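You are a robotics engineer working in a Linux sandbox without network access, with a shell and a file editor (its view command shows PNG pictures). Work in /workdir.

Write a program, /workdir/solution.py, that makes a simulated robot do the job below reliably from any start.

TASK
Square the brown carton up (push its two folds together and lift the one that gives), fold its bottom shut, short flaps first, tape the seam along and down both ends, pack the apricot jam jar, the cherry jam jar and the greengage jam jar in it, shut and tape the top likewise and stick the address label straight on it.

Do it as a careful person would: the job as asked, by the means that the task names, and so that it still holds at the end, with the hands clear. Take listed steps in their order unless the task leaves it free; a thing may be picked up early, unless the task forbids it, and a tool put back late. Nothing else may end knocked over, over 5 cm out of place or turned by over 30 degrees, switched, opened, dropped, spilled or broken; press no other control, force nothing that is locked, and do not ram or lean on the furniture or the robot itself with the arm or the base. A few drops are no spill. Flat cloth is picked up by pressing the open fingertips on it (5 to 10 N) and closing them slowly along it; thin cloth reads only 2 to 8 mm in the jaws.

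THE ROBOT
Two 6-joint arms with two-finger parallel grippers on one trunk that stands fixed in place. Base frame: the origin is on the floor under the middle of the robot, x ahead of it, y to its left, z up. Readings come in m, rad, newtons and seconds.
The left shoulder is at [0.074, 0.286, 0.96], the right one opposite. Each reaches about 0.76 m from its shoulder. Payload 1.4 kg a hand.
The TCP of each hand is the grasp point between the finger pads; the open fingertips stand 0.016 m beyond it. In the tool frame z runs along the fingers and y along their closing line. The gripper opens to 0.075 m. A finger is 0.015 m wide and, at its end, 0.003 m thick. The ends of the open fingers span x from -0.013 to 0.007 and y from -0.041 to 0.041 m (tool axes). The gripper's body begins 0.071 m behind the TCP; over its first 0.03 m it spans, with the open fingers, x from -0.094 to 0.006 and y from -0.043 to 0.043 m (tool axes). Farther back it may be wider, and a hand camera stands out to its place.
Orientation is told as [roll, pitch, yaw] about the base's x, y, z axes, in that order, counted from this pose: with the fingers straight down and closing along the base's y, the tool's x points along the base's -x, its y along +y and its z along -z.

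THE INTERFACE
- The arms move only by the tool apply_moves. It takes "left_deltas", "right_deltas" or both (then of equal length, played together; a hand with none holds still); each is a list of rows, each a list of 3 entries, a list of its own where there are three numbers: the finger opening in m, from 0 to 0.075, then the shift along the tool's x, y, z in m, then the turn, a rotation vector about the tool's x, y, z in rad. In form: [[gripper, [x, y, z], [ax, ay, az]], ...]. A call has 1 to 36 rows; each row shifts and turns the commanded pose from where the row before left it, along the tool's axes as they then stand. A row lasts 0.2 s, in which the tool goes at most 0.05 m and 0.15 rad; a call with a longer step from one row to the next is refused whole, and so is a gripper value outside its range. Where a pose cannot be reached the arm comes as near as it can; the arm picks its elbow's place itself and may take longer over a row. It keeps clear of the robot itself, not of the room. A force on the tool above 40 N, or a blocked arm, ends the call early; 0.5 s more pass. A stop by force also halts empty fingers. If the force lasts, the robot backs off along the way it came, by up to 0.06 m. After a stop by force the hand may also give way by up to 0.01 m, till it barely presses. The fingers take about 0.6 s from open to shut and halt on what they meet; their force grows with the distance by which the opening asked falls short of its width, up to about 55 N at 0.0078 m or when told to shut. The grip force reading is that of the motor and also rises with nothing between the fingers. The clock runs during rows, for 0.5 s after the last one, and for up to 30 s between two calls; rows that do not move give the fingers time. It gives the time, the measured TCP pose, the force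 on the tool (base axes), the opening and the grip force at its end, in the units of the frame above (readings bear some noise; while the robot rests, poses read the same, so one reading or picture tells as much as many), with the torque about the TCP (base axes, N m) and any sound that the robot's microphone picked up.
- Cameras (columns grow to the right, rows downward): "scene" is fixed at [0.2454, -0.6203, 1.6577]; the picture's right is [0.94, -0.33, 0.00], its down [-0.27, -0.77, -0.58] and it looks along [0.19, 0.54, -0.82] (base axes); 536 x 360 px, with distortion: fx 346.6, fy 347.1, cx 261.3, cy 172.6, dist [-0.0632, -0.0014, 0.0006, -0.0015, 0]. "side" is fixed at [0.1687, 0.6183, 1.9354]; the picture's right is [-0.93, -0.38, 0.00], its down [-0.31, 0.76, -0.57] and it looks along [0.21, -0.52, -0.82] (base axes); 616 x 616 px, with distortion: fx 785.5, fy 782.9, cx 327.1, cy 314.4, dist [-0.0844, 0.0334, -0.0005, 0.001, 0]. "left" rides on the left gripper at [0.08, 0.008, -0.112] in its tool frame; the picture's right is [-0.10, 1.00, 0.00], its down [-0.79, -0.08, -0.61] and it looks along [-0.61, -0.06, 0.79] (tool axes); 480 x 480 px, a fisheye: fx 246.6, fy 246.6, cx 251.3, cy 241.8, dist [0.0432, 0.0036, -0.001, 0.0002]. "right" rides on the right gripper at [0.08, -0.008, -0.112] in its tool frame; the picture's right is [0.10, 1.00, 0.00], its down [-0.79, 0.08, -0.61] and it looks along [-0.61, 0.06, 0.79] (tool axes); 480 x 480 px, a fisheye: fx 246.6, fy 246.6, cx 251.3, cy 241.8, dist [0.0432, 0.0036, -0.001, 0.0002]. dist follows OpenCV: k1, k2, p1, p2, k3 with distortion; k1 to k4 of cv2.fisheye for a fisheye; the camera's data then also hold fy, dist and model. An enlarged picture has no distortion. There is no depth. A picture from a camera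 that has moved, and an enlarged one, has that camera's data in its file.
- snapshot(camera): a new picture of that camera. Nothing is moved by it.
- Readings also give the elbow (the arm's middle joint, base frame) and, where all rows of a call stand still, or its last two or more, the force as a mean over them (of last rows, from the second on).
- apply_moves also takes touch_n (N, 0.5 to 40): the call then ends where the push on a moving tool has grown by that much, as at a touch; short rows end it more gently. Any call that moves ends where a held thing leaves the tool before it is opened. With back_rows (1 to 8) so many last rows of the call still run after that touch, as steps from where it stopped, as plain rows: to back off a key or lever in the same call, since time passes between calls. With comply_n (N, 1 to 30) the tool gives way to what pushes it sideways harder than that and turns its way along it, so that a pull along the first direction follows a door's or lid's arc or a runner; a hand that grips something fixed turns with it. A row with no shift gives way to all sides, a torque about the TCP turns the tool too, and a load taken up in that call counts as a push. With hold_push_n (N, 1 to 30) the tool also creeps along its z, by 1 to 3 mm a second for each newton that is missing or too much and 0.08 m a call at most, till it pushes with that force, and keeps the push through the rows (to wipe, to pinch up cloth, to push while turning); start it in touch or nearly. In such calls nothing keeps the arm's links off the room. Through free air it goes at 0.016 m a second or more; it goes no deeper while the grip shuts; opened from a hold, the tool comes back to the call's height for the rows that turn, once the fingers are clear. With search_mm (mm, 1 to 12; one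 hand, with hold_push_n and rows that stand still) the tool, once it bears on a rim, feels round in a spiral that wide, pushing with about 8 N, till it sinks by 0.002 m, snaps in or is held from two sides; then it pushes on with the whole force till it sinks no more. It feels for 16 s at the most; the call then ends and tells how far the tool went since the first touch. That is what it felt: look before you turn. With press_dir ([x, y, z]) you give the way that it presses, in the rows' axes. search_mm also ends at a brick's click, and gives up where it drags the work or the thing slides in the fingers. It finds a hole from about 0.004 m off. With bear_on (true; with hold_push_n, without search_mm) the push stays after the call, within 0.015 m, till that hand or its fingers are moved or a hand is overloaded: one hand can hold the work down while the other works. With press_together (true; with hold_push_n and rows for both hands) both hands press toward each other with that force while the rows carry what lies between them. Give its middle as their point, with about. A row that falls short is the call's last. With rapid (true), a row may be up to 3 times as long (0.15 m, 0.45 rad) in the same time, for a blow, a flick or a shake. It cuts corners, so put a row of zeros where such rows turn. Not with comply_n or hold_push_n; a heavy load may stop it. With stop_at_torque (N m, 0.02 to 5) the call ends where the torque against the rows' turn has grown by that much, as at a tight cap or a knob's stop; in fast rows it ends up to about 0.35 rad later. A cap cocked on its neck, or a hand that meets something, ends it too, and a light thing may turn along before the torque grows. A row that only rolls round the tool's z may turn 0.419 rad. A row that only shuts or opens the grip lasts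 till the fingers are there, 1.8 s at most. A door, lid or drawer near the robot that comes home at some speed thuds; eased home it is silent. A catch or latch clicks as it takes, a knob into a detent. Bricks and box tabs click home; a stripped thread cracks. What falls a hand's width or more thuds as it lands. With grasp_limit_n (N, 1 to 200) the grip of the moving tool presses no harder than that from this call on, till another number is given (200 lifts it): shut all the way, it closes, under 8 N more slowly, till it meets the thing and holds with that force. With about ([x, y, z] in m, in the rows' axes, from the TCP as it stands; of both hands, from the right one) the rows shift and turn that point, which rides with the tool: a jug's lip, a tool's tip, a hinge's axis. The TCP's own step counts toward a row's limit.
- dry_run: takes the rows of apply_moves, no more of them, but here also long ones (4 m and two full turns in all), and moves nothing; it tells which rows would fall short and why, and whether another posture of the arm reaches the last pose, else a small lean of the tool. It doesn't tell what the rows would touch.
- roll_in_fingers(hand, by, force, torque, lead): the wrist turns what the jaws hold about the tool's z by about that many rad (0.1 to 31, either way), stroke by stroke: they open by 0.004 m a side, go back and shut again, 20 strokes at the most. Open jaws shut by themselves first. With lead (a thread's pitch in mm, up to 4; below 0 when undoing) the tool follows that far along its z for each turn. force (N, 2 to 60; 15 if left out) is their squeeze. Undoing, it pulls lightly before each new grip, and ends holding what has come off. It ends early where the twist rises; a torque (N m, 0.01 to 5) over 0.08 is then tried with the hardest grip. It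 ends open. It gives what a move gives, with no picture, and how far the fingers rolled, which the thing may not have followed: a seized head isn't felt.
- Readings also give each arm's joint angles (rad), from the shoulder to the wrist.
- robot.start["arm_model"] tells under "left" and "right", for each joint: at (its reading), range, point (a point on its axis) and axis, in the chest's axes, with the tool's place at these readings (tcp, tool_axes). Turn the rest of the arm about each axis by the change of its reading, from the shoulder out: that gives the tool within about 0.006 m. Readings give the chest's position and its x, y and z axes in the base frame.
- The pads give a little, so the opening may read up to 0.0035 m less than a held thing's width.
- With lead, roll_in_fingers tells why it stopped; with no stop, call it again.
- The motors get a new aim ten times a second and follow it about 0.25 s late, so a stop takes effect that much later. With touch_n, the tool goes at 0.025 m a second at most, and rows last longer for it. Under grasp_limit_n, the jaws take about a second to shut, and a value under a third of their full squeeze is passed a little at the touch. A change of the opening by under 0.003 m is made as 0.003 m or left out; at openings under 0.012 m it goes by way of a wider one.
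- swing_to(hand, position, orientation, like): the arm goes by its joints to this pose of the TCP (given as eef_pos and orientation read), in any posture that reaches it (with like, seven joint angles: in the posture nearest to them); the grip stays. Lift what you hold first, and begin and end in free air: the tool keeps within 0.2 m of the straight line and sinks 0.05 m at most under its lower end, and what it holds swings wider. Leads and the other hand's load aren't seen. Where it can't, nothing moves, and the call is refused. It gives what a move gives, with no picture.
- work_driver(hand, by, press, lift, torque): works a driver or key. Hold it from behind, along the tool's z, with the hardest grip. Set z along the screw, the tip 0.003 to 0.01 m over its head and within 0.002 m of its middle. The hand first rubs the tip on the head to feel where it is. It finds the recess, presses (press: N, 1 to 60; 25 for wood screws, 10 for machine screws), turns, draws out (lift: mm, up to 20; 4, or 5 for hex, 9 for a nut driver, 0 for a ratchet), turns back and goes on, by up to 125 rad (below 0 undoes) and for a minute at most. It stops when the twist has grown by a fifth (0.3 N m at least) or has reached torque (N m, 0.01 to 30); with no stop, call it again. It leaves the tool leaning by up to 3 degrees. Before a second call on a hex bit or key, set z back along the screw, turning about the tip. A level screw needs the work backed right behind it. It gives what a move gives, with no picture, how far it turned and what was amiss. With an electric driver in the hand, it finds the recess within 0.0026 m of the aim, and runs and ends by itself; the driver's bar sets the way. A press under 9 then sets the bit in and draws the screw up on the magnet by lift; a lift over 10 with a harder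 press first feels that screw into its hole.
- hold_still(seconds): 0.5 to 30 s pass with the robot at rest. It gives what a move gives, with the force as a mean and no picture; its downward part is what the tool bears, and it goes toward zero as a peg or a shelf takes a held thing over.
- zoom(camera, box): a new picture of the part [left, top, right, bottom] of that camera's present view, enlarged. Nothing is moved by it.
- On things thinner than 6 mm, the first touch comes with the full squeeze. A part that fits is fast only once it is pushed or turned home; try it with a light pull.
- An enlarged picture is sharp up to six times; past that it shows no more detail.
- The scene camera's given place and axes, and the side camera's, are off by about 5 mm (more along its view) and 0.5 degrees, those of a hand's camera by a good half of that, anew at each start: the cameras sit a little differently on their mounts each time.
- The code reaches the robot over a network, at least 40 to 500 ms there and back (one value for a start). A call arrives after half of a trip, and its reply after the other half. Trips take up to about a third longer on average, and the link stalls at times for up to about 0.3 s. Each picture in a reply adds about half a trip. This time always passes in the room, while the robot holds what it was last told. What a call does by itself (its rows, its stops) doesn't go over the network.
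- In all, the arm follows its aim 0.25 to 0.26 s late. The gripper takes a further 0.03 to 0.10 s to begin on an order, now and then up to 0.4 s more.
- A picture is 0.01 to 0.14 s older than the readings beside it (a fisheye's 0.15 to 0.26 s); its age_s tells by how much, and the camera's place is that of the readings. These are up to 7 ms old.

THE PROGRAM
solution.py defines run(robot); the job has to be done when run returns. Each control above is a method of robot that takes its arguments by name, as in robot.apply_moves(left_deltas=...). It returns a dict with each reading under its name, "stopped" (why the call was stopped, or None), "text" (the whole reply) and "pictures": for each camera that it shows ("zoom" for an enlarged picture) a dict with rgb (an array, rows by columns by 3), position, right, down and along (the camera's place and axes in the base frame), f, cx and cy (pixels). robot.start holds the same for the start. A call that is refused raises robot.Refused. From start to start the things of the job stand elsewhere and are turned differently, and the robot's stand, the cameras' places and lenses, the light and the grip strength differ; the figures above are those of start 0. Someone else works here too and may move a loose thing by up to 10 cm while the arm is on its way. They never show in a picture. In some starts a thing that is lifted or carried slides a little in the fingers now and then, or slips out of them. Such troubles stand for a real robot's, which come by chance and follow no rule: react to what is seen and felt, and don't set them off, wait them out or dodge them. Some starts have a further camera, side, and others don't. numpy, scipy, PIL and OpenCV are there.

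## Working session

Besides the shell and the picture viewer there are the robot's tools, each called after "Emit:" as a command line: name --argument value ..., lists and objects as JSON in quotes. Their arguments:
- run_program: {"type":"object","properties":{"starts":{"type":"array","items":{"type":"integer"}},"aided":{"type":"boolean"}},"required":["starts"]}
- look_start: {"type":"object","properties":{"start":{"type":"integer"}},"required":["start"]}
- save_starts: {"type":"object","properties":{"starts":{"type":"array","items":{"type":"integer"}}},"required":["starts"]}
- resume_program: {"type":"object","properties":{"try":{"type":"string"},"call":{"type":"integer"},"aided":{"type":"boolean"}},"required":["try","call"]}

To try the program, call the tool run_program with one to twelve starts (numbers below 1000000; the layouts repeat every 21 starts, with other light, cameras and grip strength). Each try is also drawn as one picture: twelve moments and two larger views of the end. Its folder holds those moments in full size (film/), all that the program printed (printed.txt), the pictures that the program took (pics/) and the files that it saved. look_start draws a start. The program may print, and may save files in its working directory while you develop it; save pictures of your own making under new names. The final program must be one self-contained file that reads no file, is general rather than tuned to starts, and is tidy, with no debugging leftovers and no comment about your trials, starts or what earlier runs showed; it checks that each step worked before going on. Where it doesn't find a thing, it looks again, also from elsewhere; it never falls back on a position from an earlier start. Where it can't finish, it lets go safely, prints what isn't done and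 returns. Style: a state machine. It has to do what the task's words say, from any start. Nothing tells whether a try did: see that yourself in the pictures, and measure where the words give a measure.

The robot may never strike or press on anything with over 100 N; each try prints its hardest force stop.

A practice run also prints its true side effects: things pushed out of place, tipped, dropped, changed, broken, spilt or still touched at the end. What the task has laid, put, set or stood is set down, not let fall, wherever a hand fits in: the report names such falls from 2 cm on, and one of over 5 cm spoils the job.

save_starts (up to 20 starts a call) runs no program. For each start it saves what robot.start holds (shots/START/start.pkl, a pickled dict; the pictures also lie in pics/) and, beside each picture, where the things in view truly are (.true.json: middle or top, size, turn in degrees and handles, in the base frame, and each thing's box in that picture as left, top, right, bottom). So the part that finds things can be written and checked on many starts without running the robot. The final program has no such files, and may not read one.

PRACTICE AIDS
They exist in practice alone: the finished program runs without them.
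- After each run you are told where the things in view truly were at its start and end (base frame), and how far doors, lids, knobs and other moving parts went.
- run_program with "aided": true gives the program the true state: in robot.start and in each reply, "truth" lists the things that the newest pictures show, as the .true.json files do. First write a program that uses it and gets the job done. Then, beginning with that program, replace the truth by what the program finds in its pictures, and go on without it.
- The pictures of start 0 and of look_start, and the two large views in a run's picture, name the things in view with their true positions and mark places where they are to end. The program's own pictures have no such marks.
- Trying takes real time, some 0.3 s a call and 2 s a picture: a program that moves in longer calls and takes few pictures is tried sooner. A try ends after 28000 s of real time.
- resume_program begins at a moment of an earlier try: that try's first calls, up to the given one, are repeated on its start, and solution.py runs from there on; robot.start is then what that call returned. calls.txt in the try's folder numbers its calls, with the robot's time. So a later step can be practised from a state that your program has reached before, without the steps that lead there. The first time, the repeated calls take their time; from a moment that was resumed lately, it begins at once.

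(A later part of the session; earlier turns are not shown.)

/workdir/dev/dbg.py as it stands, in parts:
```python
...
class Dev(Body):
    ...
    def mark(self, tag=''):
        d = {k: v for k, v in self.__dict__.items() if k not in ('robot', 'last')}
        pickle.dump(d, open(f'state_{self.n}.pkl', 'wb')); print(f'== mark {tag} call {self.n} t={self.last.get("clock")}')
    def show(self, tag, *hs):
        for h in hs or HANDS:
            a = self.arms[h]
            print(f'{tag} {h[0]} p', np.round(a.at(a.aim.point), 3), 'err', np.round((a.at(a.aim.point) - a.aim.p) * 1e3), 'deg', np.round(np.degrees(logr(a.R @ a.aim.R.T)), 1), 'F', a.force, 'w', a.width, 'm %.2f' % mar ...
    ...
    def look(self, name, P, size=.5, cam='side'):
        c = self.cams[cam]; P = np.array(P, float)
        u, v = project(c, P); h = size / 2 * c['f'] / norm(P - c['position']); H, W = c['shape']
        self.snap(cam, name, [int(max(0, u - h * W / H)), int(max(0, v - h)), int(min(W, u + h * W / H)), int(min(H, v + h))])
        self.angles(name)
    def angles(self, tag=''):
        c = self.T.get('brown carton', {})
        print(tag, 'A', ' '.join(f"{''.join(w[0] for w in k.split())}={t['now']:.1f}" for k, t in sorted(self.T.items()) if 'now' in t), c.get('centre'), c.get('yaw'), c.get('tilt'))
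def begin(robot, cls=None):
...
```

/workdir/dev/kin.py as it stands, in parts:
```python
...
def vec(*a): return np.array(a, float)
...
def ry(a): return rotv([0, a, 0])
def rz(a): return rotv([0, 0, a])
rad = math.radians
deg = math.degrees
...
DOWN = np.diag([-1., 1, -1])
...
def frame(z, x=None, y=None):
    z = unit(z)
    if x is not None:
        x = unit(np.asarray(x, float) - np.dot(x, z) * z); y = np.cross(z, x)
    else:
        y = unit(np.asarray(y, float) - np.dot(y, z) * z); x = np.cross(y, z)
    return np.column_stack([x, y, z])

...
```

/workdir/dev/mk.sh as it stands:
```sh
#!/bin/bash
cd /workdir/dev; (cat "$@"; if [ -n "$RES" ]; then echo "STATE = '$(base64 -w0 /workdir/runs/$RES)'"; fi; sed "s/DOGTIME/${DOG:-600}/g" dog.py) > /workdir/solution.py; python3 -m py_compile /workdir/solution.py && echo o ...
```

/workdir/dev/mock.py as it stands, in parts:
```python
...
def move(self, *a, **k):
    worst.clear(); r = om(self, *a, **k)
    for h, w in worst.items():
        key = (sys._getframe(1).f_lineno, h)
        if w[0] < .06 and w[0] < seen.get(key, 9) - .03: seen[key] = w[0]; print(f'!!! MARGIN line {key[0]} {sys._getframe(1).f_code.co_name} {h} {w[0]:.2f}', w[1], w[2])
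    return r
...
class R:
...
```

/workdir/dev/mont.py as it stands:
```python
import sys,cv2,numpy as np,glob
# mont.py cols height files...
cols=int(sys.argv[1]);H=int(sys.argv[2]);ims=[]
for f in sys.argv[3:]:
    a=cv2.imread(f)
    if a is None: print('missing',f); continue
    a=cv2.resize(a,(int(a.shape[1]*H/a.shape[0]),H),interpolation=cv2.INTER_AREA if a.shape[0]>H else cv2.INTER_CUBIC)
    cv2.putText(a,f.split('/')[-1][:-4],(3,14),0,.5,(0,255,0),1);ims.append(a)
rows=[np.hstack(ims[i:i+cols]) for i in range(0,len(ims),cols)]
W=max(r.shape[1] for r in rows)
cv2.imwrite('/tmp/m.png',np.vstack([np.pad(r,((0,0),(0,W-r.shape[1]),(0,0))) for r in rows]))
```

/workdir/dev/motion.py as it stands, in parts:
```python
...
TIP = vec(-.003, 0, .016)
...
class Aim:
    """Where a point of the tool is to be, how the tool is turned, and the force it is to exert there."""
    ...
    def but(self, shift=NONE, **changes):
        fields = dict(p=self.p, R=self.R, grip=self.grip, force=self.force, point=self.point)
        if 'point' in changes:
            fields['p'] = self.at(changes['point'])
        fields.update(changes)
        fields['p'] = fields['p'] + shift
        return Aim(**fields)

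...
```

Emit:
resume_program --try "033_start0" --call 45 --aided true

```text
start 0: the program ran to its end; ended at 105 s after 10 calls; force stops 0; side effects: parcel back bottom is still touched; picture: runs/038_start0/film.png
truly, at the start (base frame, m): brown carton middle [0.526, 0.044, 0.742], turned -85.0 degrees; apricot jam jar middle [0.411, -0.336, 0.782], turned -78.0 degrees; brown carton inside top [0.484, 0.04, 0.819], turned -85.0 degrees; cherry jam jar middle [0.433, -0.443, 0.782], turned -78.0 degrees; greengage jam jar middle [0.505, -0.372, 0.782], turned -78.0 degrees; address label middle [0.41, 0.26, 0.815], turned -100.0 degrees; brown carton left bottom flap middle [0.441, 0.066, 0.749], turned to 0.0 degrees (shut 90.0, open 0.0); brown carton front bottom flap middle [0.44, 0.036, 0.742], turned to 0.0 degrees (shut 90.0, open 0.0); label feeder middle [0.436, 0.255, 0.777], turned -100.0 degrees; jam board middle [0.461, -0.381, 0.746], turned -78.0 degrees; brown carton back bottom flap middle [0.454, -0.113, 0.751], turned to 0.0 degrees (shut 90.0, open 0.0); brown carton left wall middle [0.523, 0.074, 0.749], turned to 2.0 degrees (shut 90.0, open 0.0); brown carton right bottom flap middle [0.46, -0.143, 0.744], turned to -0.0 degrees (shut 90.0, open 0.0); brown carton back wall middle [0.54, -0.106, 0.751], turned to 178.0 degrees (shut 90.0, open 0.0); brown carton left top flap middle [0.605, 0.081, 0.749], turned to 0.0 degrees (shut 90.0, open 0.0); brown carton front top flap middle [0.612, 0.052, 0.742], turned to 0.0 degrees (shut 90.0, open 0.0)
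truly, at the end (base frame, m): brown carton middle [0.373, -0.164, 0.861], turned -83.0 degrees; apricot jam jar middle [0.411, -0.336, 0.782], turned -78.0 degrees; brown carton inside top [0.428, -0.163, 0.93], turned -83.0 degrees; cherry jam jar middle [0.433, -0.443, 0.782], turned -78.0 degrees; greengage jam jar middle [0.505, -0.372, 0.782], turned -78.0 degrees; address label middle [0.41, 0.26, 0.815], turned -100.0 degrees; brown carton back bottom flap middle [0.46, -0.096, 0.999], turned to -1.0 degrees (shut 90.0, open 0.0); brown carton left bottom flap middle [0.389, -0.03, 0.973], turned to 1.4 degrees (shut 90.0, open 0.0); brown carton left wall middle [0.42, -0.02, 0.898], turned to 116.4 degrees (shut 90.0, open 0.0); brown carton back wall middle [0.492, -0.087, 0.92], turned to 63.6 degrees (shut 90.0, open 0.0); brown carton left top flap middle [0.451, -0.01, 0.822], turned to -0.6 degrees (shut 90.0, open 0.0); brown carton front bottom flap middle [0.339, -0.174, 0.94], turned to -1.4 degrees (shut 90.0, open 0.0); brown carton back top flap middle [0.525, -0.077, 0.84], turned to 0.9 degrees (shut 90.0, open 0.0); brown carton right bottom flap middle [0.415, -0.241, 0.959], turned to -1.3 degrees (shut 90.0, open 0.0); brown carton right wall middle [0.446, -0.231, 0.883], turned to 116.4 degrees (shut 90.0, open 0.0); label feeder middle [0.436, 0.255, 0.777], turned -100.0 degrees
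truly, parts that move: brown carton left bottom flap turns from 90 (shut) to 0 (open) degrees: 0 at the start, 0 to 3.1 on the way, 1.4 at the end; brown carton front bottom flap turns from 90 (shut) to 0 (open) degrees: 0 at the start, -1.5 to 0 on the way, -1.4 at the end; brown carton back bottom flap turns from 90 (shut) to 0 (open) degrees: 0 at the start, -5 to 0.6 on the way, -1 at the end; brown carton left wall turns from 90 (shut) to 0 (open) degrees: 2 at the start, 2 to 135 on the way, 116.4 at the end; brown carton right bottom flap turns from 90 (shut) to 0 (open) degrees: -0 at the start, -1.5 to -0 on the way, -1.3 at the end; brown carton back wall turns from 90 (shut) to 0 (open) degrees: 178 at the start, 45 to 178 on the way, 63.6 at the end; brown carton left top flap turns from 90 (shut) to 0 (open) degrees: 0 at the start, -0.7 to 0 on the way, -0.6 at the end; brown carton front top flap turns from 90 (shut) to 0 (open) degrees: 0 at the start, -1.3 to 1.3 on the way, -1.3 at the end
a0 A bbf=-2.3 btf=0.9 bw=109.7 fbf=-1.4 ftf=1.2 lbf=1.5 ltf=-0.7 lw=70.3 rbf=-1.3 rw=70.3 [0.353, -0.047, 0.866] -83.0 67
90 l p [0.369 0.001 0.901] err [-2. -3.  0.] deg [-0.5  0.2 -1. ] F [ 1.   0.9 -0.6] w 0.0 m 0.87
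90 r p [0.372 0.007 0.898] err [ 1.  2. -3.] deg [-0.   0.1 -0.1] F [ 1.6 -1.2  1.2] w 0.0026 m 0.20
 A bbf=0.6 btf=0.9 bw=85.2 fbf=-1.4 ftf=1.2 lbf=1.5 ltf=-0.7 lw=94.8 rbf=-1.3 rw=94.8 [0.352, -0.108, 0.864] -83.0 69
110 l p [ 0.379 -0.039  0.903] err [-1. -3.  0.] deg [-0.4 -0.1 -0.5] F [-0.6  2.4  0.9] w 0.0 m 0.74
110 r p [ 0.381 -0.034  0.9  ] err [ 1.  3. -3.] deg [-0.  -0.  -0.2] F [ 2.7 -1.5 -0.2] w 0.0026 m 0.20
 A bbf=-0.1 btf=0.9 bw=64.8 fbf=-1.4 ftf=1.2 lbf=1.5 ltf=-0.7 lw=115.2 rbf=-1.3 rw=115.2 [0.372, -0.156, 0.863] -83.0 68
125 l p [ 0.394 -0.066  0.909] err [-1. -3.  2.] deg [-0.2 -0.2 -0.5] F [-1.4  2.9 -0.6] w 0.0 m 0.75
125 r p [ 0.394 -0.062  0.903] err [-1.  2. -4.] deg [-0.2  0.2 -0.2] F [ 3.4  0.1 -0.2] w 0.0026 m 0.20
 A bbf=-1.5 btf=0.9 bw=49.8 fbf=-1.4 ftf=1.2 lbf=1.5 ltf=-0.7 lw=130.2 rbf=-1.3 rtf=-0.5 rw=130.2 [0.396, -0.187, 0.865] -83.0 67
a1 A bbf=-1.5 btf=0.9 bw=49.7 fbf=-1.4 ftf=1.2 lbf=1.5 ltf=-0.7 lw=130.3 rbf=-1.3 rtf=-0.5 rw=130.3 [0.396, -0.188, 0.865] -83.0 67
back A bbf=-1.2 btf=0.9 bw=66.5 fbf=-1.4 lbf=1.5 ltf=-0.7 lw=113.5 rbf=-1.3 rw=113.5 [0.372, -0.156, 0.861] -83.0 66
135 l p [ 0.402 -0.074  0.898] err [ -6.   5. -14.] deg [ 2.4  1.4 -0.6] F [-5.4  5.8 -0.6] w 0.0 m 0.61
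135 r p [ 0.406 -0.076  0.908] err [-2.  3. -3.] deg [ 0.   0.7 -1.2] F [ 3.  -1.3 -1.3] w 0.0026 m 0.20
 A bbf=-0.4 btf=0.9 bw=45.0 fbf=-1.4 ftf=-1.3 lbf=1.5 ltf=-0.6 lw=135.0 rbf=-1.3 rw=135.0 [0.399, -0.194, 0.869] -85.0 68
back A bbf=-1.0 btf=0.9 bw=63.5 fbf=-1.4 lbf=1.4 ltf=-0.6 lw=116.5 rbf=-1.3 rw=116.5 [0.373, -0.164, 0.861] -83.0 67
a2 A bbf=-1.0 btf=0.9 bw=63.5 fbf=-1.4 lbf=1.4 ltf=-0.6 lw=116.5 rbf=-1.3 rw=116.5 [0.373, -0.164, 0.861] -83.0 67
== mark  call 55 t=None
wall 64 s
```

```bash
cd /workdir/runs/038_start0 && python3 ../../dev/mont.py 3 500 a0.png a1.png a2.png && echo done
```

```text
done
```

View /tmp/m.png

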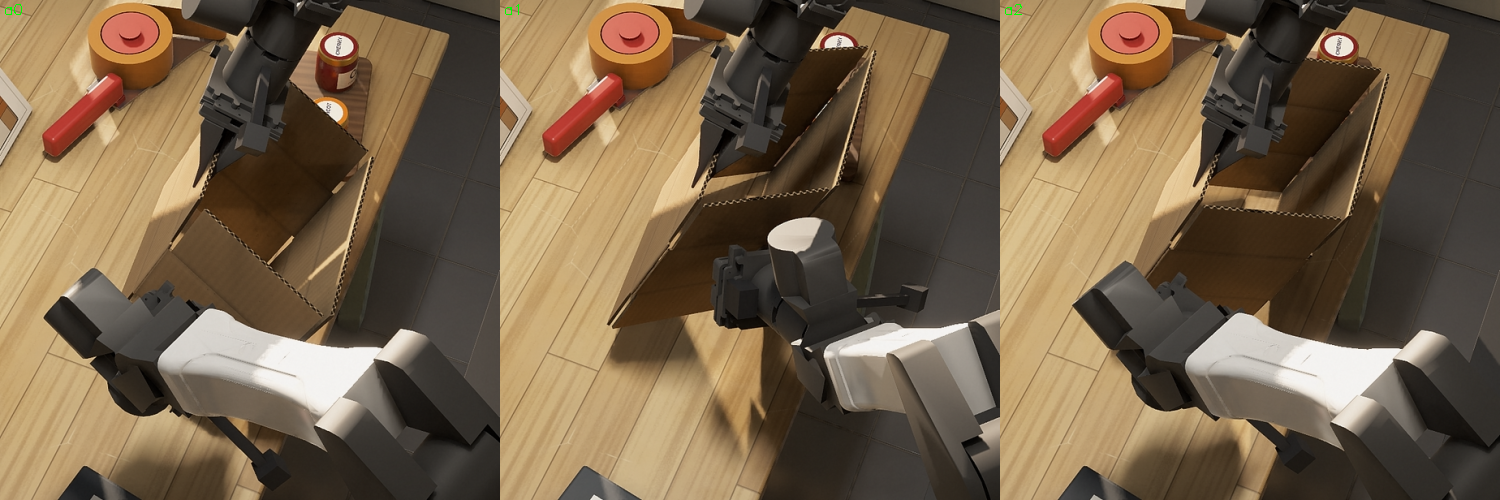

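```bash
cd /workdir/dev
cat >> dbg.py <<'EOF'
def box_truth(b, up=1):
    """centre on the table, e (A->B), w (front->back), wall angle; from truth of a standing carton"""
    c = b.T['brown carton']; yaw = rad(c['yaw']); e = vec(math.cos(yaw), math.sin(yaw), 0); w = np.cross(Z, e) * up
    th = rad(b.T.get('left wall', {}).get('now', 90))
    if MOCK: return vec(.45, -.06, .74), -Y, X, 90
    p = vec(*c['centre']) + .075 * (-math.cos(th) * -e + math.sin(th) * w); p[2] = .74
    return p, e, w, deg(th)
EOF
cat > e1.py <<'EOF'
def run(robot):
    b = begin(robot)
    def axes(tilt, yaw): 
        Q = rz(yaw) @ ry(math.pi/2 - tilt); return Q, Q @ -Y, Q @ -X, Q @ Z
    RH = rz(.3) @ ry(-math.pi/2) @ rz(-math.pi/2) @ DOWN
    off = vec(-.056, -.04, .01)
    def L(th, f, gap=.007, yaw=.1):
        Q, e, d, w = axes(.3, yaw)
        g = Aim(vec(.44, -.01, 1.0), Q @ RH, 0, point=TIP)
        D = g.p + np.column_stack([e, d, w]) @ off
        th = rad(th); u, m = -math.cos(th)*e - math.sin(th)*w, math.cos(th)*w - math.sin(th)*e
        c = D + .12*u + gap*m - d*.02
        return dict(left=Aim(c, frame(-d - 1.1*m, x=u), 0, -m*f, TIP), right=g.but(point=g.R.T @ (c - g.tcp), force=m*f*.9))
    b.move(left=b.left.aim.but(Y*.06)); b.angles()
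    b.move(**L(70, 0, .03)); b.angles()
    b.move(**L(101, 2.5), speed=.08); b.angles()
    b.move(**L(75, 0, .02), speed=.08); b.angles('back')
    b.move(left=b.left.aim.but(vec(0, .12, .08)), right=b.right.aim.but(-Z*.02, point=TIP), speed=.1); b.look('a0', vec(.45, -.05, .88), .5)
    b.move(right=b.right.aim.but(grip=.05), rest=3); b.angles()
    b.move(right=b.right.aim.but(vec(-.04, -.02, .07)), speed=.08)
    b.move(right=Aim(vec(.38, -.28, 1.0), ry(-.2) @ DOWN, .05, point=TIP, by_joints=True)); b.look('a1', vec(.45, -.05, .88), .5); b.mark()
    c, e, w, th = box_truth(b); print(c, e, th)
    def F(phi, f, gap=.003, rho=.048):
        out = {}
        for h, o in ('left', -e), ('right', e):
            a = rad(phi); u, m = -o*math.sin(a) + Z*math.cos(a), o*math.cos(a) + Z*math.sin(a)
            out[h] = Aim(c + o*.103 + Z*.168 + u*rho + m*(gap + .003), frame(-Z - .85*o, x=o), .05, -m*f, TIP)
        return out
    b.move(**{h: a.but(by_joints=True) for h, a in F(0, 0, .04).items()}); b.look('a2', vec(.45, -.05, .88), .5)
    for phi, f in (10, 1), (25, 2), (45, 2), (70, 2), (90, 2), (110, 2):
        b.move(**F(phi, f), speed=.06); b.show(f'{phi}'); b.angles()
    b.look('a3', vec(.45, -.05, .88), .5); b.mark()
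    b.move(**F(60, 0, .01), speed=.06); b.look('a4', vec(.45, -.05, .88), .5); b.mark()
EOF
RES=033_start0/state_45.pkl DOG=250 ./mk.sh kin.py motion.py dbg.py e1.py; timeout 60 python3 mock.py
```

```text
ok
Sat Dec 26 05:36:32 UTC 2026
== mark  call 55 t=18.0
[ 0.45 -0.06  0.74] [-0. -1. -0.] 90
== mark  call 64 t=29.7
== mark  call 66 t=31.4
wall 1 s
sim time 31.400000000000002
```

Emit:
resume_program --try "033_start0" --call 45 --aided true

```text
start 0: the program ran to its end; ended at 115 s after 21 calls; force stops 0; side effects: parcel right bottom is still touched; parcel back bottom is still touched; picture: runs/039_start0/film.png
truly, at the start (base frame, m): brown carton middle [0.526, 0.044, 0.742], turned -85.0 degrees; apricot jam jar middle [0.411, -0.336, 0.782], turned -78.0 degrees; brown carton inside top [0.484, 0.04, 0.819], turned -85.0 degrees; cherry jam jar middle [0.433, -0.443, 0.782], turned -78.0 degrees; greengage jam jar middle [0.505, -0.372, 0.782], turned -78.0 degrees; address label middle [0.41, 0.26, 0.815], turned -100.0 degrees; brown carton left bottom flap middle [0.441, 0.066, 0.749], turned to 0.0 degrees (shut 90.0, open 0.0); brown carton front bottom flap middle [0.44, 0.036, 0.742], turned to 0.0 degrees (shut 90.0, open 0.0); label feeder middle [0.436, 0.255, 0.777], turned -100.0 degrees; jam board middle [0.461, -0.381, 0.746], turned -78.0 degrees; brown carton back bottom flap middle [0.454, -0.113, 0.751], turned to 0.0 degrees (shut 90.0, open 0.0); brown carton left wall middle [0.523, 0.074, 0.749], turned to 2.0 degrees (shut 90.0, open 0.0); brown carton right bottom flap middle [0.46, -0.143, 0.744], turned to -0.0 degrees (shut 90.0, open 0.0); brown carton back wall middle [0.54, -0.106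, 0.751], turned to 178.0 degrees (shut 90.0, open 0.0); brown carton left top flap middle [0.605, 0.081, 0.749], turned to 0.0 degrees (shut 90.0, open 0.0); brown carton front top flap middle [0.612, 0.052, 0.742], turned to 0.0 degrees (shut 90.0, open 0.0)
truly, at the end (base frame, m): brown carton middle [0.307, -0.035, 0.864], turned -24.0 degrees; apricot jam jar middle [0.411, -0.336, 0.782], turned -78.0 degrees; brown carton inside top [0.338, 0.035, 0.907], turned -24.0 degrees; cherry jam jar middle [0.433, -0.443, 0.782], turned -78.0 degrees; greengage jam jar middle [0.505, -0.372, 0.782], turned -78.0 degrees; address label middle [0.41, 0.26, 0.815], turned -100.0 degrees; brown carton back bottom flap middle [0.453, 0.007, 0.952], turned to -0.3 degrees (shut 90.0, open 0.0); brown carton right bottom flap middle [0.476, -0.058, 0.947], turned to 1.5 degrees (shut 90.0, open 0.0); brown carton front bottom flap middle [0.306, -0.037, 0.951], turned to -1.3 degrees (shut 90.0, open 0.0); brown carton left bottom flap middle [0.284, 0.03, 0.948], turned to 1.4 degrees (shut 90.0, open 0.0); brown carton back wall middle [0.453, 0.008, 0.865], turned to 140.6 degrees (shut 90.0, open 0.0); brown carton right wall middle [0.476, -0.058, 0.864], turned to 39.4 degrees (shut 90.0, open 0.0); brown carton left wall middle [0.284, 0.032, 0.865], turned to 39.4 degrees (shut 90.0, open 0.0); brown carton back top flap middle [0.453, 0.01, 0.779], turned to -0.8 degrees (shut 90.0, open 0.0); brown carton right top flap middle [0.476, -0.058, 0.782], turned to -0.5 degrees (shut 90.0, open 0.0); brown carton left top flap middle [0.284, 0.033, 0.783], turned to -0.6 degrees (shut 90.0, open 0.0)
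truly, parts that move: brown carton left bottom flap turns from 90 (shut) to 0 (open) degrees: 0 at the start, 0 to 3.9 on the way, 1.4 at the end; brown carton front bottom flap turns from 90 (shut) to 0 (open) degrees: 0 at the start, -1.9 to 0 on the way, -1.3 at the end; brown carton back bottom flap turns from 90 (shut) to 0 (open) degrees: 0 at the start, -1.9 to 1.5 on the way, -0.3 at the end; brown carton left wall turns from 90 (shut) to 0 (open) degrees: 2 at the start, 2 to 106.8 on the way, 39.4 at the end; brown carton right bottom flap turns from 90 (shut) to 0 (open) degrees: -0 at the start, -1.4 to 3.8 on the way, 1.5 at the end; brown carton back wall turns from 90 (shut) to 0 (open) degrees: 178 at the start, 73.2 to 178 on the way, 140.6 at the end; brown carton left top flap turns from 90 (shut) to 0 (open) degrees: 0 at the start, -0.7 to 0 on the way, -0.6 at the end; brown carton front top flap turns from 90 (shut) to 0 (open) degrees: 0 at the start, 0 to 1.2 on the way, 1.2 at the end
f=-0.7 lw=64.8 rbf=-1.3 rtf=-0.5 rw=64.8 [0.323, 0.014, 0.864] -88.0 90
== mark  call 55 t=None
[ 0.3919 -0.0155  0.74  ] [ 0.0349 -0.9994  0.    ] 64.8
a2 A bbf=1.4 bw=115.2 fbf=-1.2 lbf=1.4 ltf=-0.7 lw=64.8 rbf=-1.3 rtf=-0.5 rw=64.8 [0.323, 0.014, 0.864] -88.0 90
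10 l p [0.388 0.082 0.955] err [-0. -3. -2.] deg [-0.8 -0.1 -0.6] F [-1.6  1.  -0.2] w 0.0496 m 0.63
10 r p [ 0.395 -0.113  0.957] err [-0.  3.  1.] deg [0.6 0.  0.6] F [-1.5 -0.8  0. ] w 0.0496 m 0.49
 A bbf=1.4 btf=0.9 bw=118.7 fbf=-1.2 lbf=1.5 ltf=-0.7 lw=61.3 rbf=0.3 rtf=-0.5 rw=61.3 [0.304, -0.016, 0.864] -61.0 90
25 l p [0.388 0.068 0.952] err [-1. -4. -2.] deg [-0.8  0.1 -0.7] F [-2.6  2.9  0. ] w 0.0496 m 0.66
25 r p [ 0.393 -0.1    0.953] err [-2.  4. -1.] deg [0.7 0.2 0.8] F [ 1.2 -1.3  1.5] w 0.0496 m 0.53
 A bbf=1.4 btf=0.8 bw=129.9 fbf=-1.2 lbf=1.5 ltf=-0.7 lw=50.1 rbf=0.8 rtf=-0.5 rw=50.1 [0.298, -0.023, 0.864] -45.0 90
45 l p [0.387 0.056 0.943] err [-3. -2. -3.] deg [-0.6  0.6 -0.1] F [0.2 1.4 1.1] w 0.0496 m 0.72
45 r p [ 0.394 -0.088  0.943] err [-1.  1. -3.] deg [-0.1  0.5  0.1] F [ 1.7 -1.3  1.1] w 0.0496 m 0.59
 A bbf=1.2 btf=0.2 bw=137.0 fbf=-1.2 lbf=2.1 ltf=-0.6 lw=43.0 rbf=0.9 rtf=-0.5 rw=43.0 [0.296, -0.029, 0.864] -34.0 90
70 l p [0.384 0.046 0.924] err [-6.  2. -6.] deg [ 0.7  1.4 -0. ] F [0.5 0.9 2.1] w 0.0496 m 0.80
70 r p [ 0.392 -0.079  0.925] err [-2. -4. -6.] deg [-1.1  0.8 -0. ] F [-0.5 -1.5  1.4] w 0.0496 m 0.67
 A bbf=0.7 btf=-0.2 bw=143.7 fbf=-1.2 lbf=2.3 ltf=-0.6 lw=36.3 rbf=1.3 rtf=-0.5 rw=36.3 [0.3, -0.03, 0.864] -27.0 90
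90 l p [0.385 0.045 0.908] err [-5.  6. -6.] deg [1.2 1.8 0.6] F [-1.1  1.3  3.5] w 0.0496 m 0.86
90 r p [ 0.394 -0.076  0.909] err [-0. -6. -5.] deg [-1.1  0.7 -0.4] F [-0.5 -1.3  2.1] w 0.0496 m 0.74
 A bbf=-0.7 btf=-0.3 bw=146.0 fbf=-1.2 lbf=3.2 ltf=-0.6 lw=34.0 rbf=2.7 rtf=-0.5 rw=34.0 [0.301, -0.029, 0.864] -25.0 90
110 l p [0.384 0.045 0.893] err [-6.  5. -4.] deg [1.2 1.9 0.7] F [-1.5  1.9  4.4] w 0.0496 m 0.93
110 r p [ 0.396 -0.076  0.895] err [ 2. -4. -2.] deg [-1.1  0.1 -0.4] F [-0.1 -1.6  3.6] w 0.0496 m 0.80
 A bbf=-1.9 btf=-0.9 bw=148.6 fbf=-1.9 lbf=3.9 ltf=-0.6 lw=31.4 rbf=3.8 rtf=-0.5 rw=31.4 [0.301, -0.028, 0.864] -23.0 90
a3 A bbf=-1.9 btf=-0.9 bw=148.6 fbf=-1.9 lbf=3.9 ltf=-0.6 lw=31.4 rbf=3.8 rtf=-0.5 rw=31.4 [0.301, -0.028, 0.864] -23.0 90
== mark  call 64 t=None
a4 A bbf=-0.3 btf=-0.8 bw=140.6 fbf=-1.3 lbf=1.4 ltf=-0.6 lw=39.4 rbf=1.5 rtf=-0.5 rw=39.4 [0.307, -0.035, 0.864] -24.0 89
== mark  call 66 t=None
wall 67 s
```

```bash
cd /workdir/runs/039_start0 && head -12 printed.txt && python3 ../../dev/mont.py 3 500 a0.png a1.png a2.png a3.png a4.png && echo done
```

```text
 A bbf=-1.8 btf=0.9 bw=110.7 fbf=-1.4 lbf=1.5 ltf=-0.7 lw=69.3 rbf=-1.4 rtf=-0.5 rw=69.3 [0.309, -0.071, 0.877] -76.0 78
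 A bbf=-1.8 btf=0.9 bw=110.7 fbf=-1.4 ftf=1.2 lbf=1.5 ltf=-0.7 lw=69.3 rbf=-1.4 rw=69.3 [0.325, -0.006, 0.875] -83.0 70
 A bbf=-1.8 btf=0.9 bw=73.2 fbf=-1.4 ftf=1.2 lbf=1.5 ltf=-0.7 lw=106.8 rbf=-1.4 rw=106.8 [0.335, -0.099, 0.865] -83.0 70
back A bbf=-1.8 btf=0.9 bw=107.2 fbf=-1.4 ftf=1.2 lbf=1.5 ltf=-0.7 lw=72.8 rbf=-1.4 rw=72.8 [0.325, -0.01, 0.873] -83.0 70
a0 A bbf=1.5 btf=0.9 bw=109.0 fbf=-1.4 lbf=1.5 ltf=-0.7 lw=71.0 rbf=-1.3 rtf=-0.5 rw=71.0 [0.326, -0.008, 0.866] -84.0 72
 A bbf=1.4 btf=0.9 bw=115.2 fbf=-1.2 lbf=1.4 ltf=-0.7 lw=64.8 rbf=-1.3 rw=64.8 [0.323, 0.014, 0.864] -88.0 90
a1 A bbf=1.4 bw=115.2 fbf=-1.2 lbf=1.4 ltf=-0.7 lw=64.8 rbf=-1.3 rtf=-0.5 rw=64.8 [0.323, 0.014, 0.864] -88.0 90
== mark  call 55 t=None
[ 0.3919 -0.0155  0.74  ] [ 0.0349 -0.9994  0.    ] 64.8
a2 A bbf=1.4 bw=115.2 fbf=-1.2 lbf=1.4 ltf=-0.7 lw=64.8 rbf=-1.3 rtf=-0.5 rw=64.8 [0.323, 0.014, 0.864] -88.0 90
10 l p [0.388 0.082 0.955] err [-0. -3. -2.] deg [-0.8 -0.1 -0.6] F [-1.6  1.  -0.2] w 0.0496 m 0.63
10 r p [ 0.395 -0.113  0.957] err [-0.  3.  1.] deg [0.6 0.  0.6] F [-1.5 -0.8  0. ] w 0.0496 m 0.49
done
```

View /tmp/m.png

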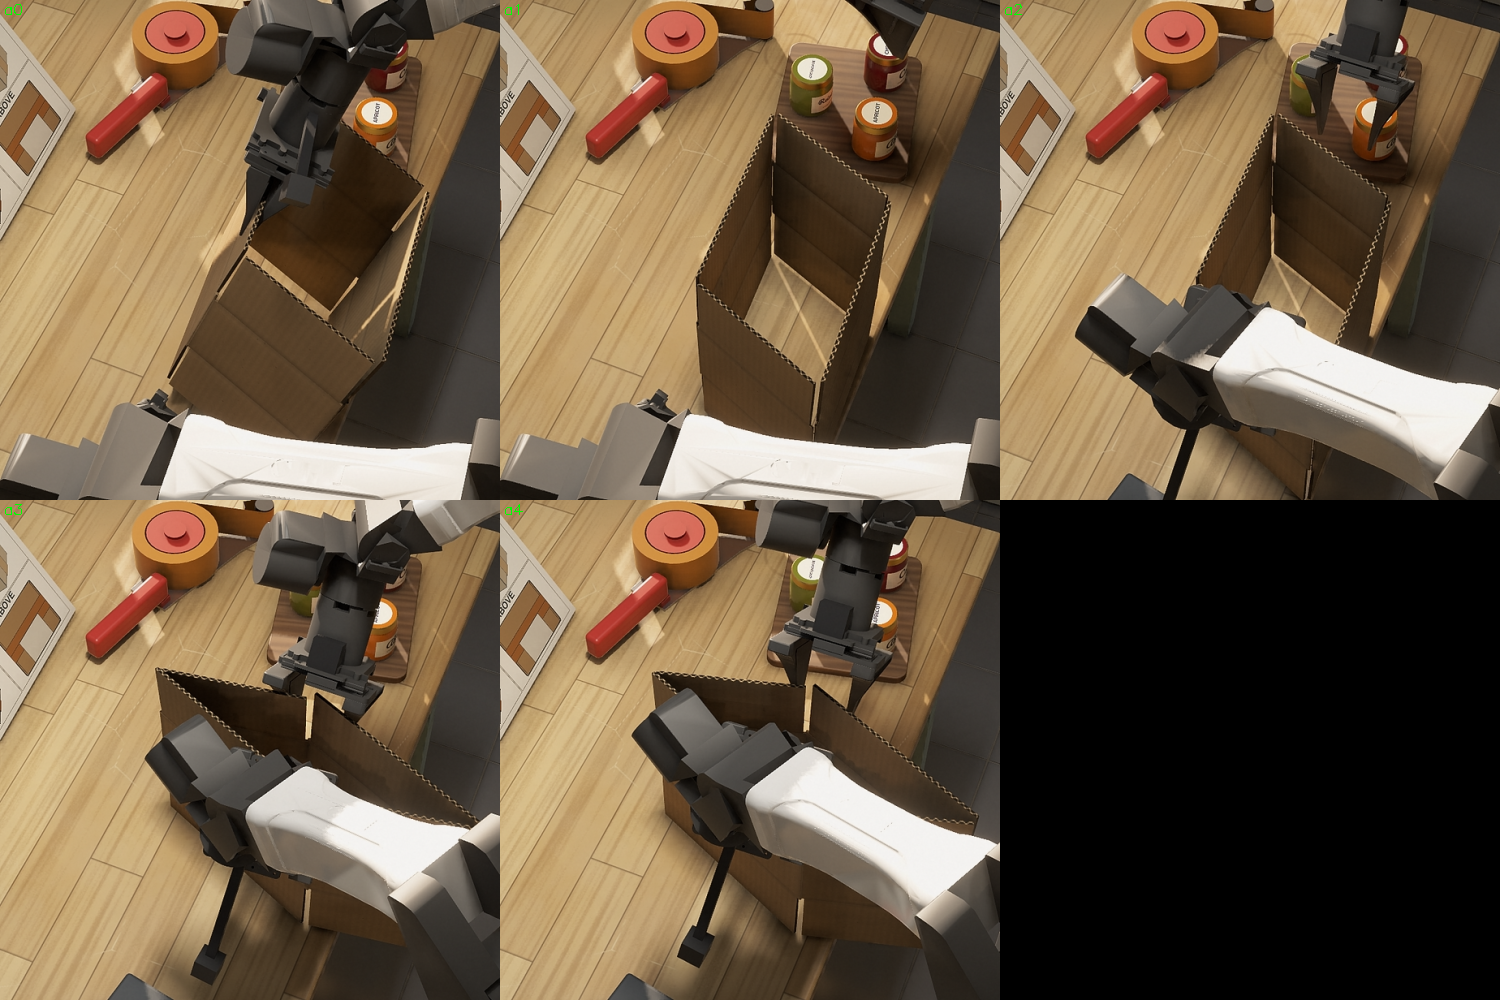

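```bash
cd /workdir/dev
cat > e1.py <<'EOF'
def run(robot):
    b = begin(robot)
    def axes(tilt, yaw): 
        Q = rz(yaw) @ ry(math.pi/2 - tilt); return Q, Q @ -Y, Q @ -X, Q @ Z
    RH = rz(.3) @ ry(-math.pi/2) @ rz(-math.pi/2) @ DOWN
    off = vec(-.056, -.04, .01)
    def L(th, f, gap=.007, yaw=.1, y=.06):
        Q, e, d, w = axes(.45, yaw)
        g = Aim(vec(.43, y, 1.015), Q @ RH, 0, point=TIP)
        D = g.p + np.column_stack([e, d, w]) @ off
        th = rad(th); u, m = -math.cos(th)*e - math.sin(th)*w, math.cos(th)*w - math.sin(th)*e
        c = D + .12*u + gap*m - d*.02
        return dict(left=Aim(c, frame(-d - 1.1*m, x=u), 0, -m*f, TIP), right=g.but(point=g.R.T @ (c - g.tcp), force=m*f*.9))
    b.move(left=b.left.aim.but(Y*.06)); b.angles()
    b.move(**L(70, 0, .03, y=.02)); b.angles()
    b.move(**L(101, 1.5), speed=.08); b.angles()
    b.move(**L(132, 2), speed=.08, rest=5); b.angles()
    b.move(**L(100, 0), speed=.08); b.angles('back')
    b.move(**L(65, 0, .03), speed=.08); b.angles('back'); b.mark()
    Q = axes(.3, .1)[0]
    b.move(left=b.left.aim.but(vec(0, .12, .08)), right=Aim(vec(.455, .0, .985), Q @ RH, 0, point=TIP), speed=.1); b.look('a0', vec(.45, -.05, .88), .5)
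    b.move(right=b.right.aim.but(grip=.05), rest=3); b.angles()
    b.move(right=b.right.aim.but(vec(-.04, -.02, .07)), speed=.08)
    b.move(right=Aim(vec(.38, -.28, 1.0), ry(-.2) @ DOWN, .05, point=TIP, by_joints=True)); b.look('a1', vec(.45, -.05, .88), .5); b.mark()
    c, e, w, th = box_truth(b); print(c, e, th)
    def F(phi, f, gap=.003, rho=.052):
        out = {}
        for h, o in ('left', -e), ('right', e):
            a = rad(phi); u, m = -o*math.sin(a) + Z*math.cos(a), o*math.cos(a) + Z*math.sin(a)
            out[h] = Aim(c + o*.103 + Z*.168 + u*rho + m*(gap + .003), frame(-Z - .85*o, x=o), .06, -m*f, TIP)
        return out
    b.move(**{h: a.but(by_joints=True) for h, a in F(0, 0, .04).items()}); b.look('a2', vec(.45, -.05, .88), .5)
    for phi, f in (5, 2), (10, 4), (20, 5), (35, 6), (50, 6), (70, 6), (90, 6), (110, 6):
        b.move(**F(phi, f), speed=.06); b.show(f'{phi}'); b.angles()
    b.look('a3', vec(.45, -.05, .88), .5); b.mark()
    b.move(**F(40, 0, .01), speed=.06); b.look('a4', vec(.45, -.05, .88), .5); b.mark()
EOF
RES=033_start0/state_45.pkl DOG=250 ./mk.sh kin.py motion.py dbg.py e1.py; timeout 60 python3 mock.py
```

```text
ok
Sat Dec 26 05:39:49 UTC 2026
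!!! MARGIN line 329 run right 0.02 [0.62 0.27 1.5  0.84 1.52 2.03] [0.423 0.017 1.03 ]
!!! MARGIN line 330 run right -0.05 [0.7  0.37 1.37 0.87 1.56 2.1 ] [0.423 0.057 1.03 ]
!!! MARGIN line 331 run right -0.05 [0.7  0.37 1.37 0.87 1.56 2.1 ] [0.423 0.057 1.03 ]
!!! MARGIN line 332 run right -0.05 [0.7  0.37 1.37 0.87 1.56 2.1 ] [0.423 0.057 1.03 ]
!!! MARGIN line 333 run right -0.05 [0.7  0.37 1.37 0.87 1.56 2.1 ] [0.423 0.057 1.03 ]
== mark  call 51 t=16.6
!!! MARGIN line 335 run left -0.07 [-0.34  0.35  1.39  1.61  0.86 -0.93] [0.362 0.32  1.014]
!!! MARGIN line 335 run right -0.04 [0.69 0.37 1.37 0.88 1.55 2.09] [0.425 0.053 1.027]
== mark  call 57 t=25.8
[ 0.45 -0.06  0.74] [-0. -1. -0.] 90
!!! MARGIN line 346 run left -0.05 [-0.32  0.35  1.39  1.59  0.86 -0.94] [0.367 0.314 1.011]
== mark  call 68 t=39.5
== mark  call 70 t=41.6
wall 1 s
sim time 41.599999999999994
```

```bash
cd /workdir/dev; sed -i 's/yaw=.1, y=.06/yaw=.3, y=.05/; s/vec(0, .12, .08)/vec(0, .12, .04)/; s/Q = axes(.3, .1)/Q = axes(.3, .15)/' e1.py; RES=033_start0/state_45.pkl DOG=250 ./mk.sh kin.py motion.py dbg.py e1.py; timeout 60 python3 mock.py
```

```text
ok
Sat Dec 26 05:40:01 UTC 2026
== mark  call 51 t=16.2
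== mark  call 57 t=25.2
[ 0.45 -0.06  0.74] [-0. -1. -0.] 90
== mark  call 68 t=38.9
== mark  call 70 t=41.0
wall 1 s
sim time 41.0
```

Emit:
resume_program --try "033_start0" --call 45 --aided true

```text
start 0: the program ran to its end; ended at 125 s after 25 calls; force stops 0; side effects: parcel left bottom is still touched; parcel front bottom is still touched; picture: runs/040_start0/film.png
truly, at the start (base frame, m): brown carton middle [0.526, 0.044, 0.742], turned -85.0 degrees; apricot jam jar middle [0.411, -0.336, 0.782], turned -78.0 degrees; brown carton inside top [0.484, 0.04, 0.819], turned -85.0 degrees; cherry jam jar middle [0.433, -0.443, 0.782], turned -78.0 degrees; greengage jam jar middle [0.505, -0.372, 0.782], turned -78.0 degrees; address label middle [0.41, 0.26, 0.815], turned -100.0 degrees; brown carton left bottom flap middle [0.441, 0.066, 0.749], turned to 0.0 degrees (shut 90.0, open 0.0); brown carton front bottom flap middle [0.44, 0.036, 0.742], turned to 0.0 degrees (shut 90.0, open 0.0); label feeder middle [0.436, 0.255, 0.777], turned -100.0 degrees; jam board middle [0.461, -0.381, 0.746], turned -78.0 degrees; brown carton back bottom flap middle [0.454, -0.113, 0.751], turned to 0.0 degrees (shut 90.0, open 0.0); brown carton left wall middle [0.523, 0.074, 0.749], turned to 2.0 degrees (shut 90.0, open 0.0); brown carton right bottom flap middle [0.46, -0.143, 0.744], turned to -0.0 degrees (shut 90.0, open 0.0); brown carton back wall middle [0.54, -0.106, 0.751], turned to 178.0 degrees (shut 90.0, open 0.0); brown carton left top flap middle [0.605, 0.081, 0.749], turned to 0.0 degrees (shut 90.0, open 0.0); brown carton front top flap middle [0.612, 0.052, 0.742], turned to 0.0 degrees (shut 90.0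, open 0.0)
truly, at the end (base frame, m): brown carton middle [0.411, -0.049, 0.865], turned -17.0 degrees; apricot jam jar middle [0.411, -0.336, 0.782], turned -78.0 degrees; brown carton inside top [0.433, 0.025, 0.907], turned -17.0 degrees; cherry jam jar middle [0.433, -0.443, 0.782], turned -78.0 degrees; greengage jam jar middle [0.505, -0.372, 0.782], turned -78.0 degrees; address label middle [0.41, 0.26, 0.815], turned -100.0 degrees; brown carton front bottom flap middle [0.411, -0.048, 0.952], turned to 0.2 degrees (shut 90.0, open 0.0); brown carton back bottom flap middle [0.538, 0.039, 0.95], turned to -1.3 degrees (shut 90.0, open 0.0); brown carton left bottom flap middle [0.373, 0.026, 0.947], turned to 1.5 degrees (shut 90.0, open 0.0); brown carton right bottom flap middle [0.575, -0.036, 0.947], turned to 1.3 degrees (shut 90.0, open 0.0); brown carton back wall middle [0.537, 0.037, 0.864], turned to 130.5 degrees (shut 90.0, open 0.0); brown carton left wall middle [0.372, 0.025, 0.865], turned to 49.5 degrees (shut 90.0, open 0.0); brown carton right wall middle [0.576, -0.037, 0.865], turned to 49.5 degrees (shut 90.0, open 0.0); brown carton front top flap middle [0.411, -0.05, 0.779], turned to 0.0 degrees (shut 90.0, open 0.0); brown carton left top flap middle [0.372, 0.025, 0.782], turned to -0.6 degrees (shut 90.0, open 0.0); brown carton right top flap middle [0.576, -0.039, 0.783], turned to -0.5 degrees (shut 90.0, open 0.0)
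truly, parts that move: brown carton left bottom flap turns from 90 (shut) to 0 (open) degrees: 0 at the start, 0 to 4.6 on the way, 1.5 at the end; brown carton front bottom flap turns from 90 (shut) to 0 (open) degrees: 0 at the start, -2.4 to 0.2 on the way, 0.2 at the end; brown carton back bottom flap turns from 90 (shut) to 0 (open) degrees: 0 at the start, -2.4 to 0 on the way, -1.3 at the end; brown carton left wall turns from 90 (shut) to 0 (open) degrees: 2 at the start, 2 to 135 on the way, 49.5 at the end; brown carton right bottom flap turns from 90 (shut) to 0 (open) degrees: -0 at the start, -1.4 to 3.9 on the way, 1.3 at the end; brown carton back wall turns from 90 (shut) to 0 (open) degrees: 178 at the start, 45 to 178 on the way, 130.5 at the end; brown carton left top flap turns from 90 (shut) to 0 (open) degrees: 0 at the start, -0.7 to 0 on the way, -0.6 at the end; brown carton front top flap turns from 90 (shut) to 0 (open) degrees: 0 at the start, -0.5 to 1.2 on the way, 0 at the end
-0.3] w 0.06 m 0.61
10 r p [ 0.482 -0.095  0.955] err [-4. 12. -5.] deg [1. 1. 1.] F [ 1.9 -1.   0.8] w 0.0597 m 0.09
 A bbf=0.0 bw=122.6 fbf=-1.2 ftf=1.1 lbf=4.0 ltf=-0.6 lw=57.4 rbf=3.8 rtf=-0.5 rw=57.4 [0.408, -0.017, 0.864] -47.0 90
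20 l p [0.457 0.069 0.959] err [  1. -12.   0.] deg [-1.7 -0.9 -1.4] F [-2.9  1.4 -0.6] w 0.06 m 0.62
20 r p [ 0.48  -0.086  0.953] err [-4. 12. -6.] deg [1.2 1.2 1. ] F [ 3.  -0.6  1.3] w 0.0597 m 0.12
 A bbf=-0.5 bw=132.7 fbf=-1.1 ftf=1.1 lbf=3.4 ltf=-0.6 lw=47.3 rbf=3.7 rtf=-0.5 rw=47.3 [0.42, -0.016, 0.864] -38.0 90
35 l p [0.454 0.054 0.948] err [ -4. -15.  -6.] deg [-1.8  0.3 -1.6] F [-2.3  1.4 -0.3] w 0.06 m 0.65
35 r p [ 0.479 -0.071  0.947] err [-4. 14. -7.] deg [1.4 0.6 1.7] F [ 3.2 -0.6  1.6] w 0.0597 m 0.16
 A bbf=-1.5 bw=142.2 fbf=-1.1 ftf=0.7 lbf=3.2 ltf=-0.6 lw=37.8 rbf=3.5 rtf=-0.5 rw=37.8 [0.412, -0.021, 0.864] -25.0 90
50 l p [0.452 0.05  0.932] err [ -8.  -7. -14.] deg [-0.2  2.2 -1.1] F [-1.   0.1 -0.5] w 0.0603 m 0.69
50 r p [ 0.476 -0.064  0.934] err [ -5.  11. -12.] deg [1.  1.4 1.2] F [ 3.5 -0.5  1.4] w 0.0597 m 0.22
 A bbf=-1.4 bw=144.1 fbf=-1.1 ftf=0.3 lbf=2.7 ltf=-0.6 lw=35.9 rbf=3.4 rtf=-0.5 rw=35.9 [0.406, -0.029, 0.864] -17.0 90
70 l p [0.448 0.051 0.911] err [-13.   4. -21.] deg [ 1.9  3.7 -0.2] F [-0.8  1.7  2.1] w 0.0603 m 0.74
70 r p [ 0.474 -0.065  0.913] err [ -4.  -0. -18.] deg [-1.3  1.6  0.4] F [ 3.4 -1.   0.9] w 0.0597 m 0.30
 A bbf=-1.4 btf=0.3 bw=144.6 fbf=-1.0 ftf=0.1 lbf=3.1 ltf=-0.6 lw=35.4 rbf=3.6 rw=35.4 [0.404, -0.031, 0.864] -14.0 90
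90 l p [0.447 0.053 0.894] err [-15.  11. -20.] deg [2.8 4.4 0.8] F [-0.8  1.5  4.5] w 0.0603 m 0.79
90 r p [ 0.475 -0.068  0.897] err [ -3.  -9. -17.] deg [-2.6  1.6 -0.4] F [ 2.4 -1.3  1.9] w 0.0597 m 0.38
 A bbf=-1.8 btf=0.1 bw=146.9 fbf=-2.4 ftf=-0.4 lbf=4.6 ltf=-0.6 lw=33.0 rbf=3.9 rw=33.0 [0.405, -0.03, 0.864] -12.0 90
110 l p [0.448 0.058 0.879] err [-14.  15. -17.] deg [3.4 4.1 1.4] F [-1.1  1.6  4.8] w 0.0603 m 0.85
110 r p [ 0.477 -0.075  0.88 ] err [ -1. -15. -16.] deg [-3.7  1.  -1.1] F [ 0.6 -2.5  6.3] w 0.0594 m 0.44
 A bbf=-1.7 btf=-0.5 bw=151.6 fbf=-2.1 ftf=-0.5 lbf=3.9 ltf=-0.6 lw=28.4 rbf=3.4 rw=28.4 [0.404, -0.028, 0.864] -10.0 90
a3 A bbf=-1.7 btf=-0.4 bw=151.6 fbf=-2.2 ftf=-0.5 lbf=4.0 ltf=-0.6 lw=28.4 rbf=3.4 rw=28.4 [0.404, -0.028, 0.864] -10.0 90
== mark  call 68 t=None
a4 A bbf=-1.3 bw=130.5 fbf=0.2 ftf=0.0 lbf=1.5 ltf=-0.6 lw=49.5 rbf=1.3 rtf=-0.5 rw=49.5 [0.411, -0.049, 0.865] -16.0 91
== mark  call 70 t=None
wall 85 s
```

```bash
cd /workdir/runs/040_start0 && head -18 printed.txt && python3 ../../dev/mont.py 3 500 a0.png a1.png a2.png a3.png a4.png && echo done
```

```text
 A bbf=-1.8 btf=0.9 bw=110.7 fbf=-1.4 lbf=1.5 ltf=-0.7 lw=69.3 rbf=-1.4 rtf=-0.5 rw=69.3 [0.309, -0.071, 0.877] -76.0 78
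 A bbf=-1.8 btf=0.9 bw=110.7 fbf=-1.4 ftf=1.2 lbf=1.5 ltf=-0.7 lw=69.3 rbf=-1.4 rw=69.3 [0.33, 0.007, 0.875] -71.0 62
 A bbf=-1.8 btf=0.9 bw=75.9 fbf=-1.4 ftf=1.2 lbf=1.5 ltf=-0.7 lw=104.1 rbf=-1.4 rw=104.1 [0.358, -0.052, 0.869] -71.0 62
 A bbf=-2.4 btf=0.9 bw=45.0 fbf=-1.4 ftf=1.2 lbf=1.5 ltf=-0.7 lw=135.0 rbf=-1.3 rw=135.0 [0.417, -0.105, 0.883] -72.0 61
back A bbf=-2.4 btf=0.9 bw=76.9 fbf=-1.4 ftf=1.2 lbf=1.5 ltf=-0.7 lw=103.1 rbf=-1.3 rw=103.1 [0.36, -0.046, 0.868] -72.0 61
back A bbf=-2.4 btf=0.9 bw=91.6 fbf=-1.4 lbf=1.4 ltf=-0.7 lw=88.4 rbf=-1.3 rw=88.4 [0.344, -0.011, 0.869] -72.0 61
== mark  call 51 t=97.2
a0 A bbf=-1.9 btf=0.9 bw=96.9 fbf=-1.4 lbf=1.4 ltf=-0.6 lw=83.1 rbf=-1.3 rw=83.1 [0.347, -0.033, 0.863] -80.0 67
 A bbf=-0.3 btf=0.9 bw=99.2 fbf=-1.3 lbf=1.3 ltf=-0.6 lw=80.8 rbf=-1.3 rw=80.8 [0.347, -0.019, 0.861] -80.0 78
a1 A bbf=0.0 fbf=-1.2 lbf=1.3 ltf=-0.6 lw=80.4 rbf=-1.2 rtf=-0.5 rw=80.4 [0.395, -0.008, 0.864] -81.0 90
== mark  call 57 t=None
[ 0.47   -0.0088  0.74  ] [ 0.1564 -0.9877  0.    ] 80.4
a2 A bbf=0.0 bw=99.6 fbf=-1.2 lbf=1.3 ltf=-0.6 lw=80.4 rbf=-1.2 rtf=-0.5 rw=80.4 [0.395, -0.008, 0.864] -81.0 90
5 l p [0.454 0.09  0.962] err [ 1. -4.  1.] deg [-0.9 -0.6 -0.5] F [-1.9  2.2 -0.9] w 0.06 m 0.60
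5 r p [ 0.486 -0.108  0.956] err [-1.  4. -4.] deg [0.8 1.  0.1] F [ 4.9 -1.5  1. ] w 0.0597 m 0.08
 A bbf=0.0 bw=109.1 fbf=-1.2 ftf=1.1 lbf=4.6 ltf=-0.6 lw=70.9 rbf=3.8 rtf=-0.5 rw=70.9 [0.401, -0.018, 0.864] -63.0 90
10 l p [0.456 0.081 0.961] err [ 1. -9.  0.] deg [-1.3 -1.  -1.1] F [-1.7  1.4 -0.3] w 0.06 m 0.61
10 r p [ 0.482 -0.095  0.955] err [-4. 12. -5.] deg [1. 1. 1.] F [ 1.9 -1.   0.8] w 0.0597 m 0.09
done
```

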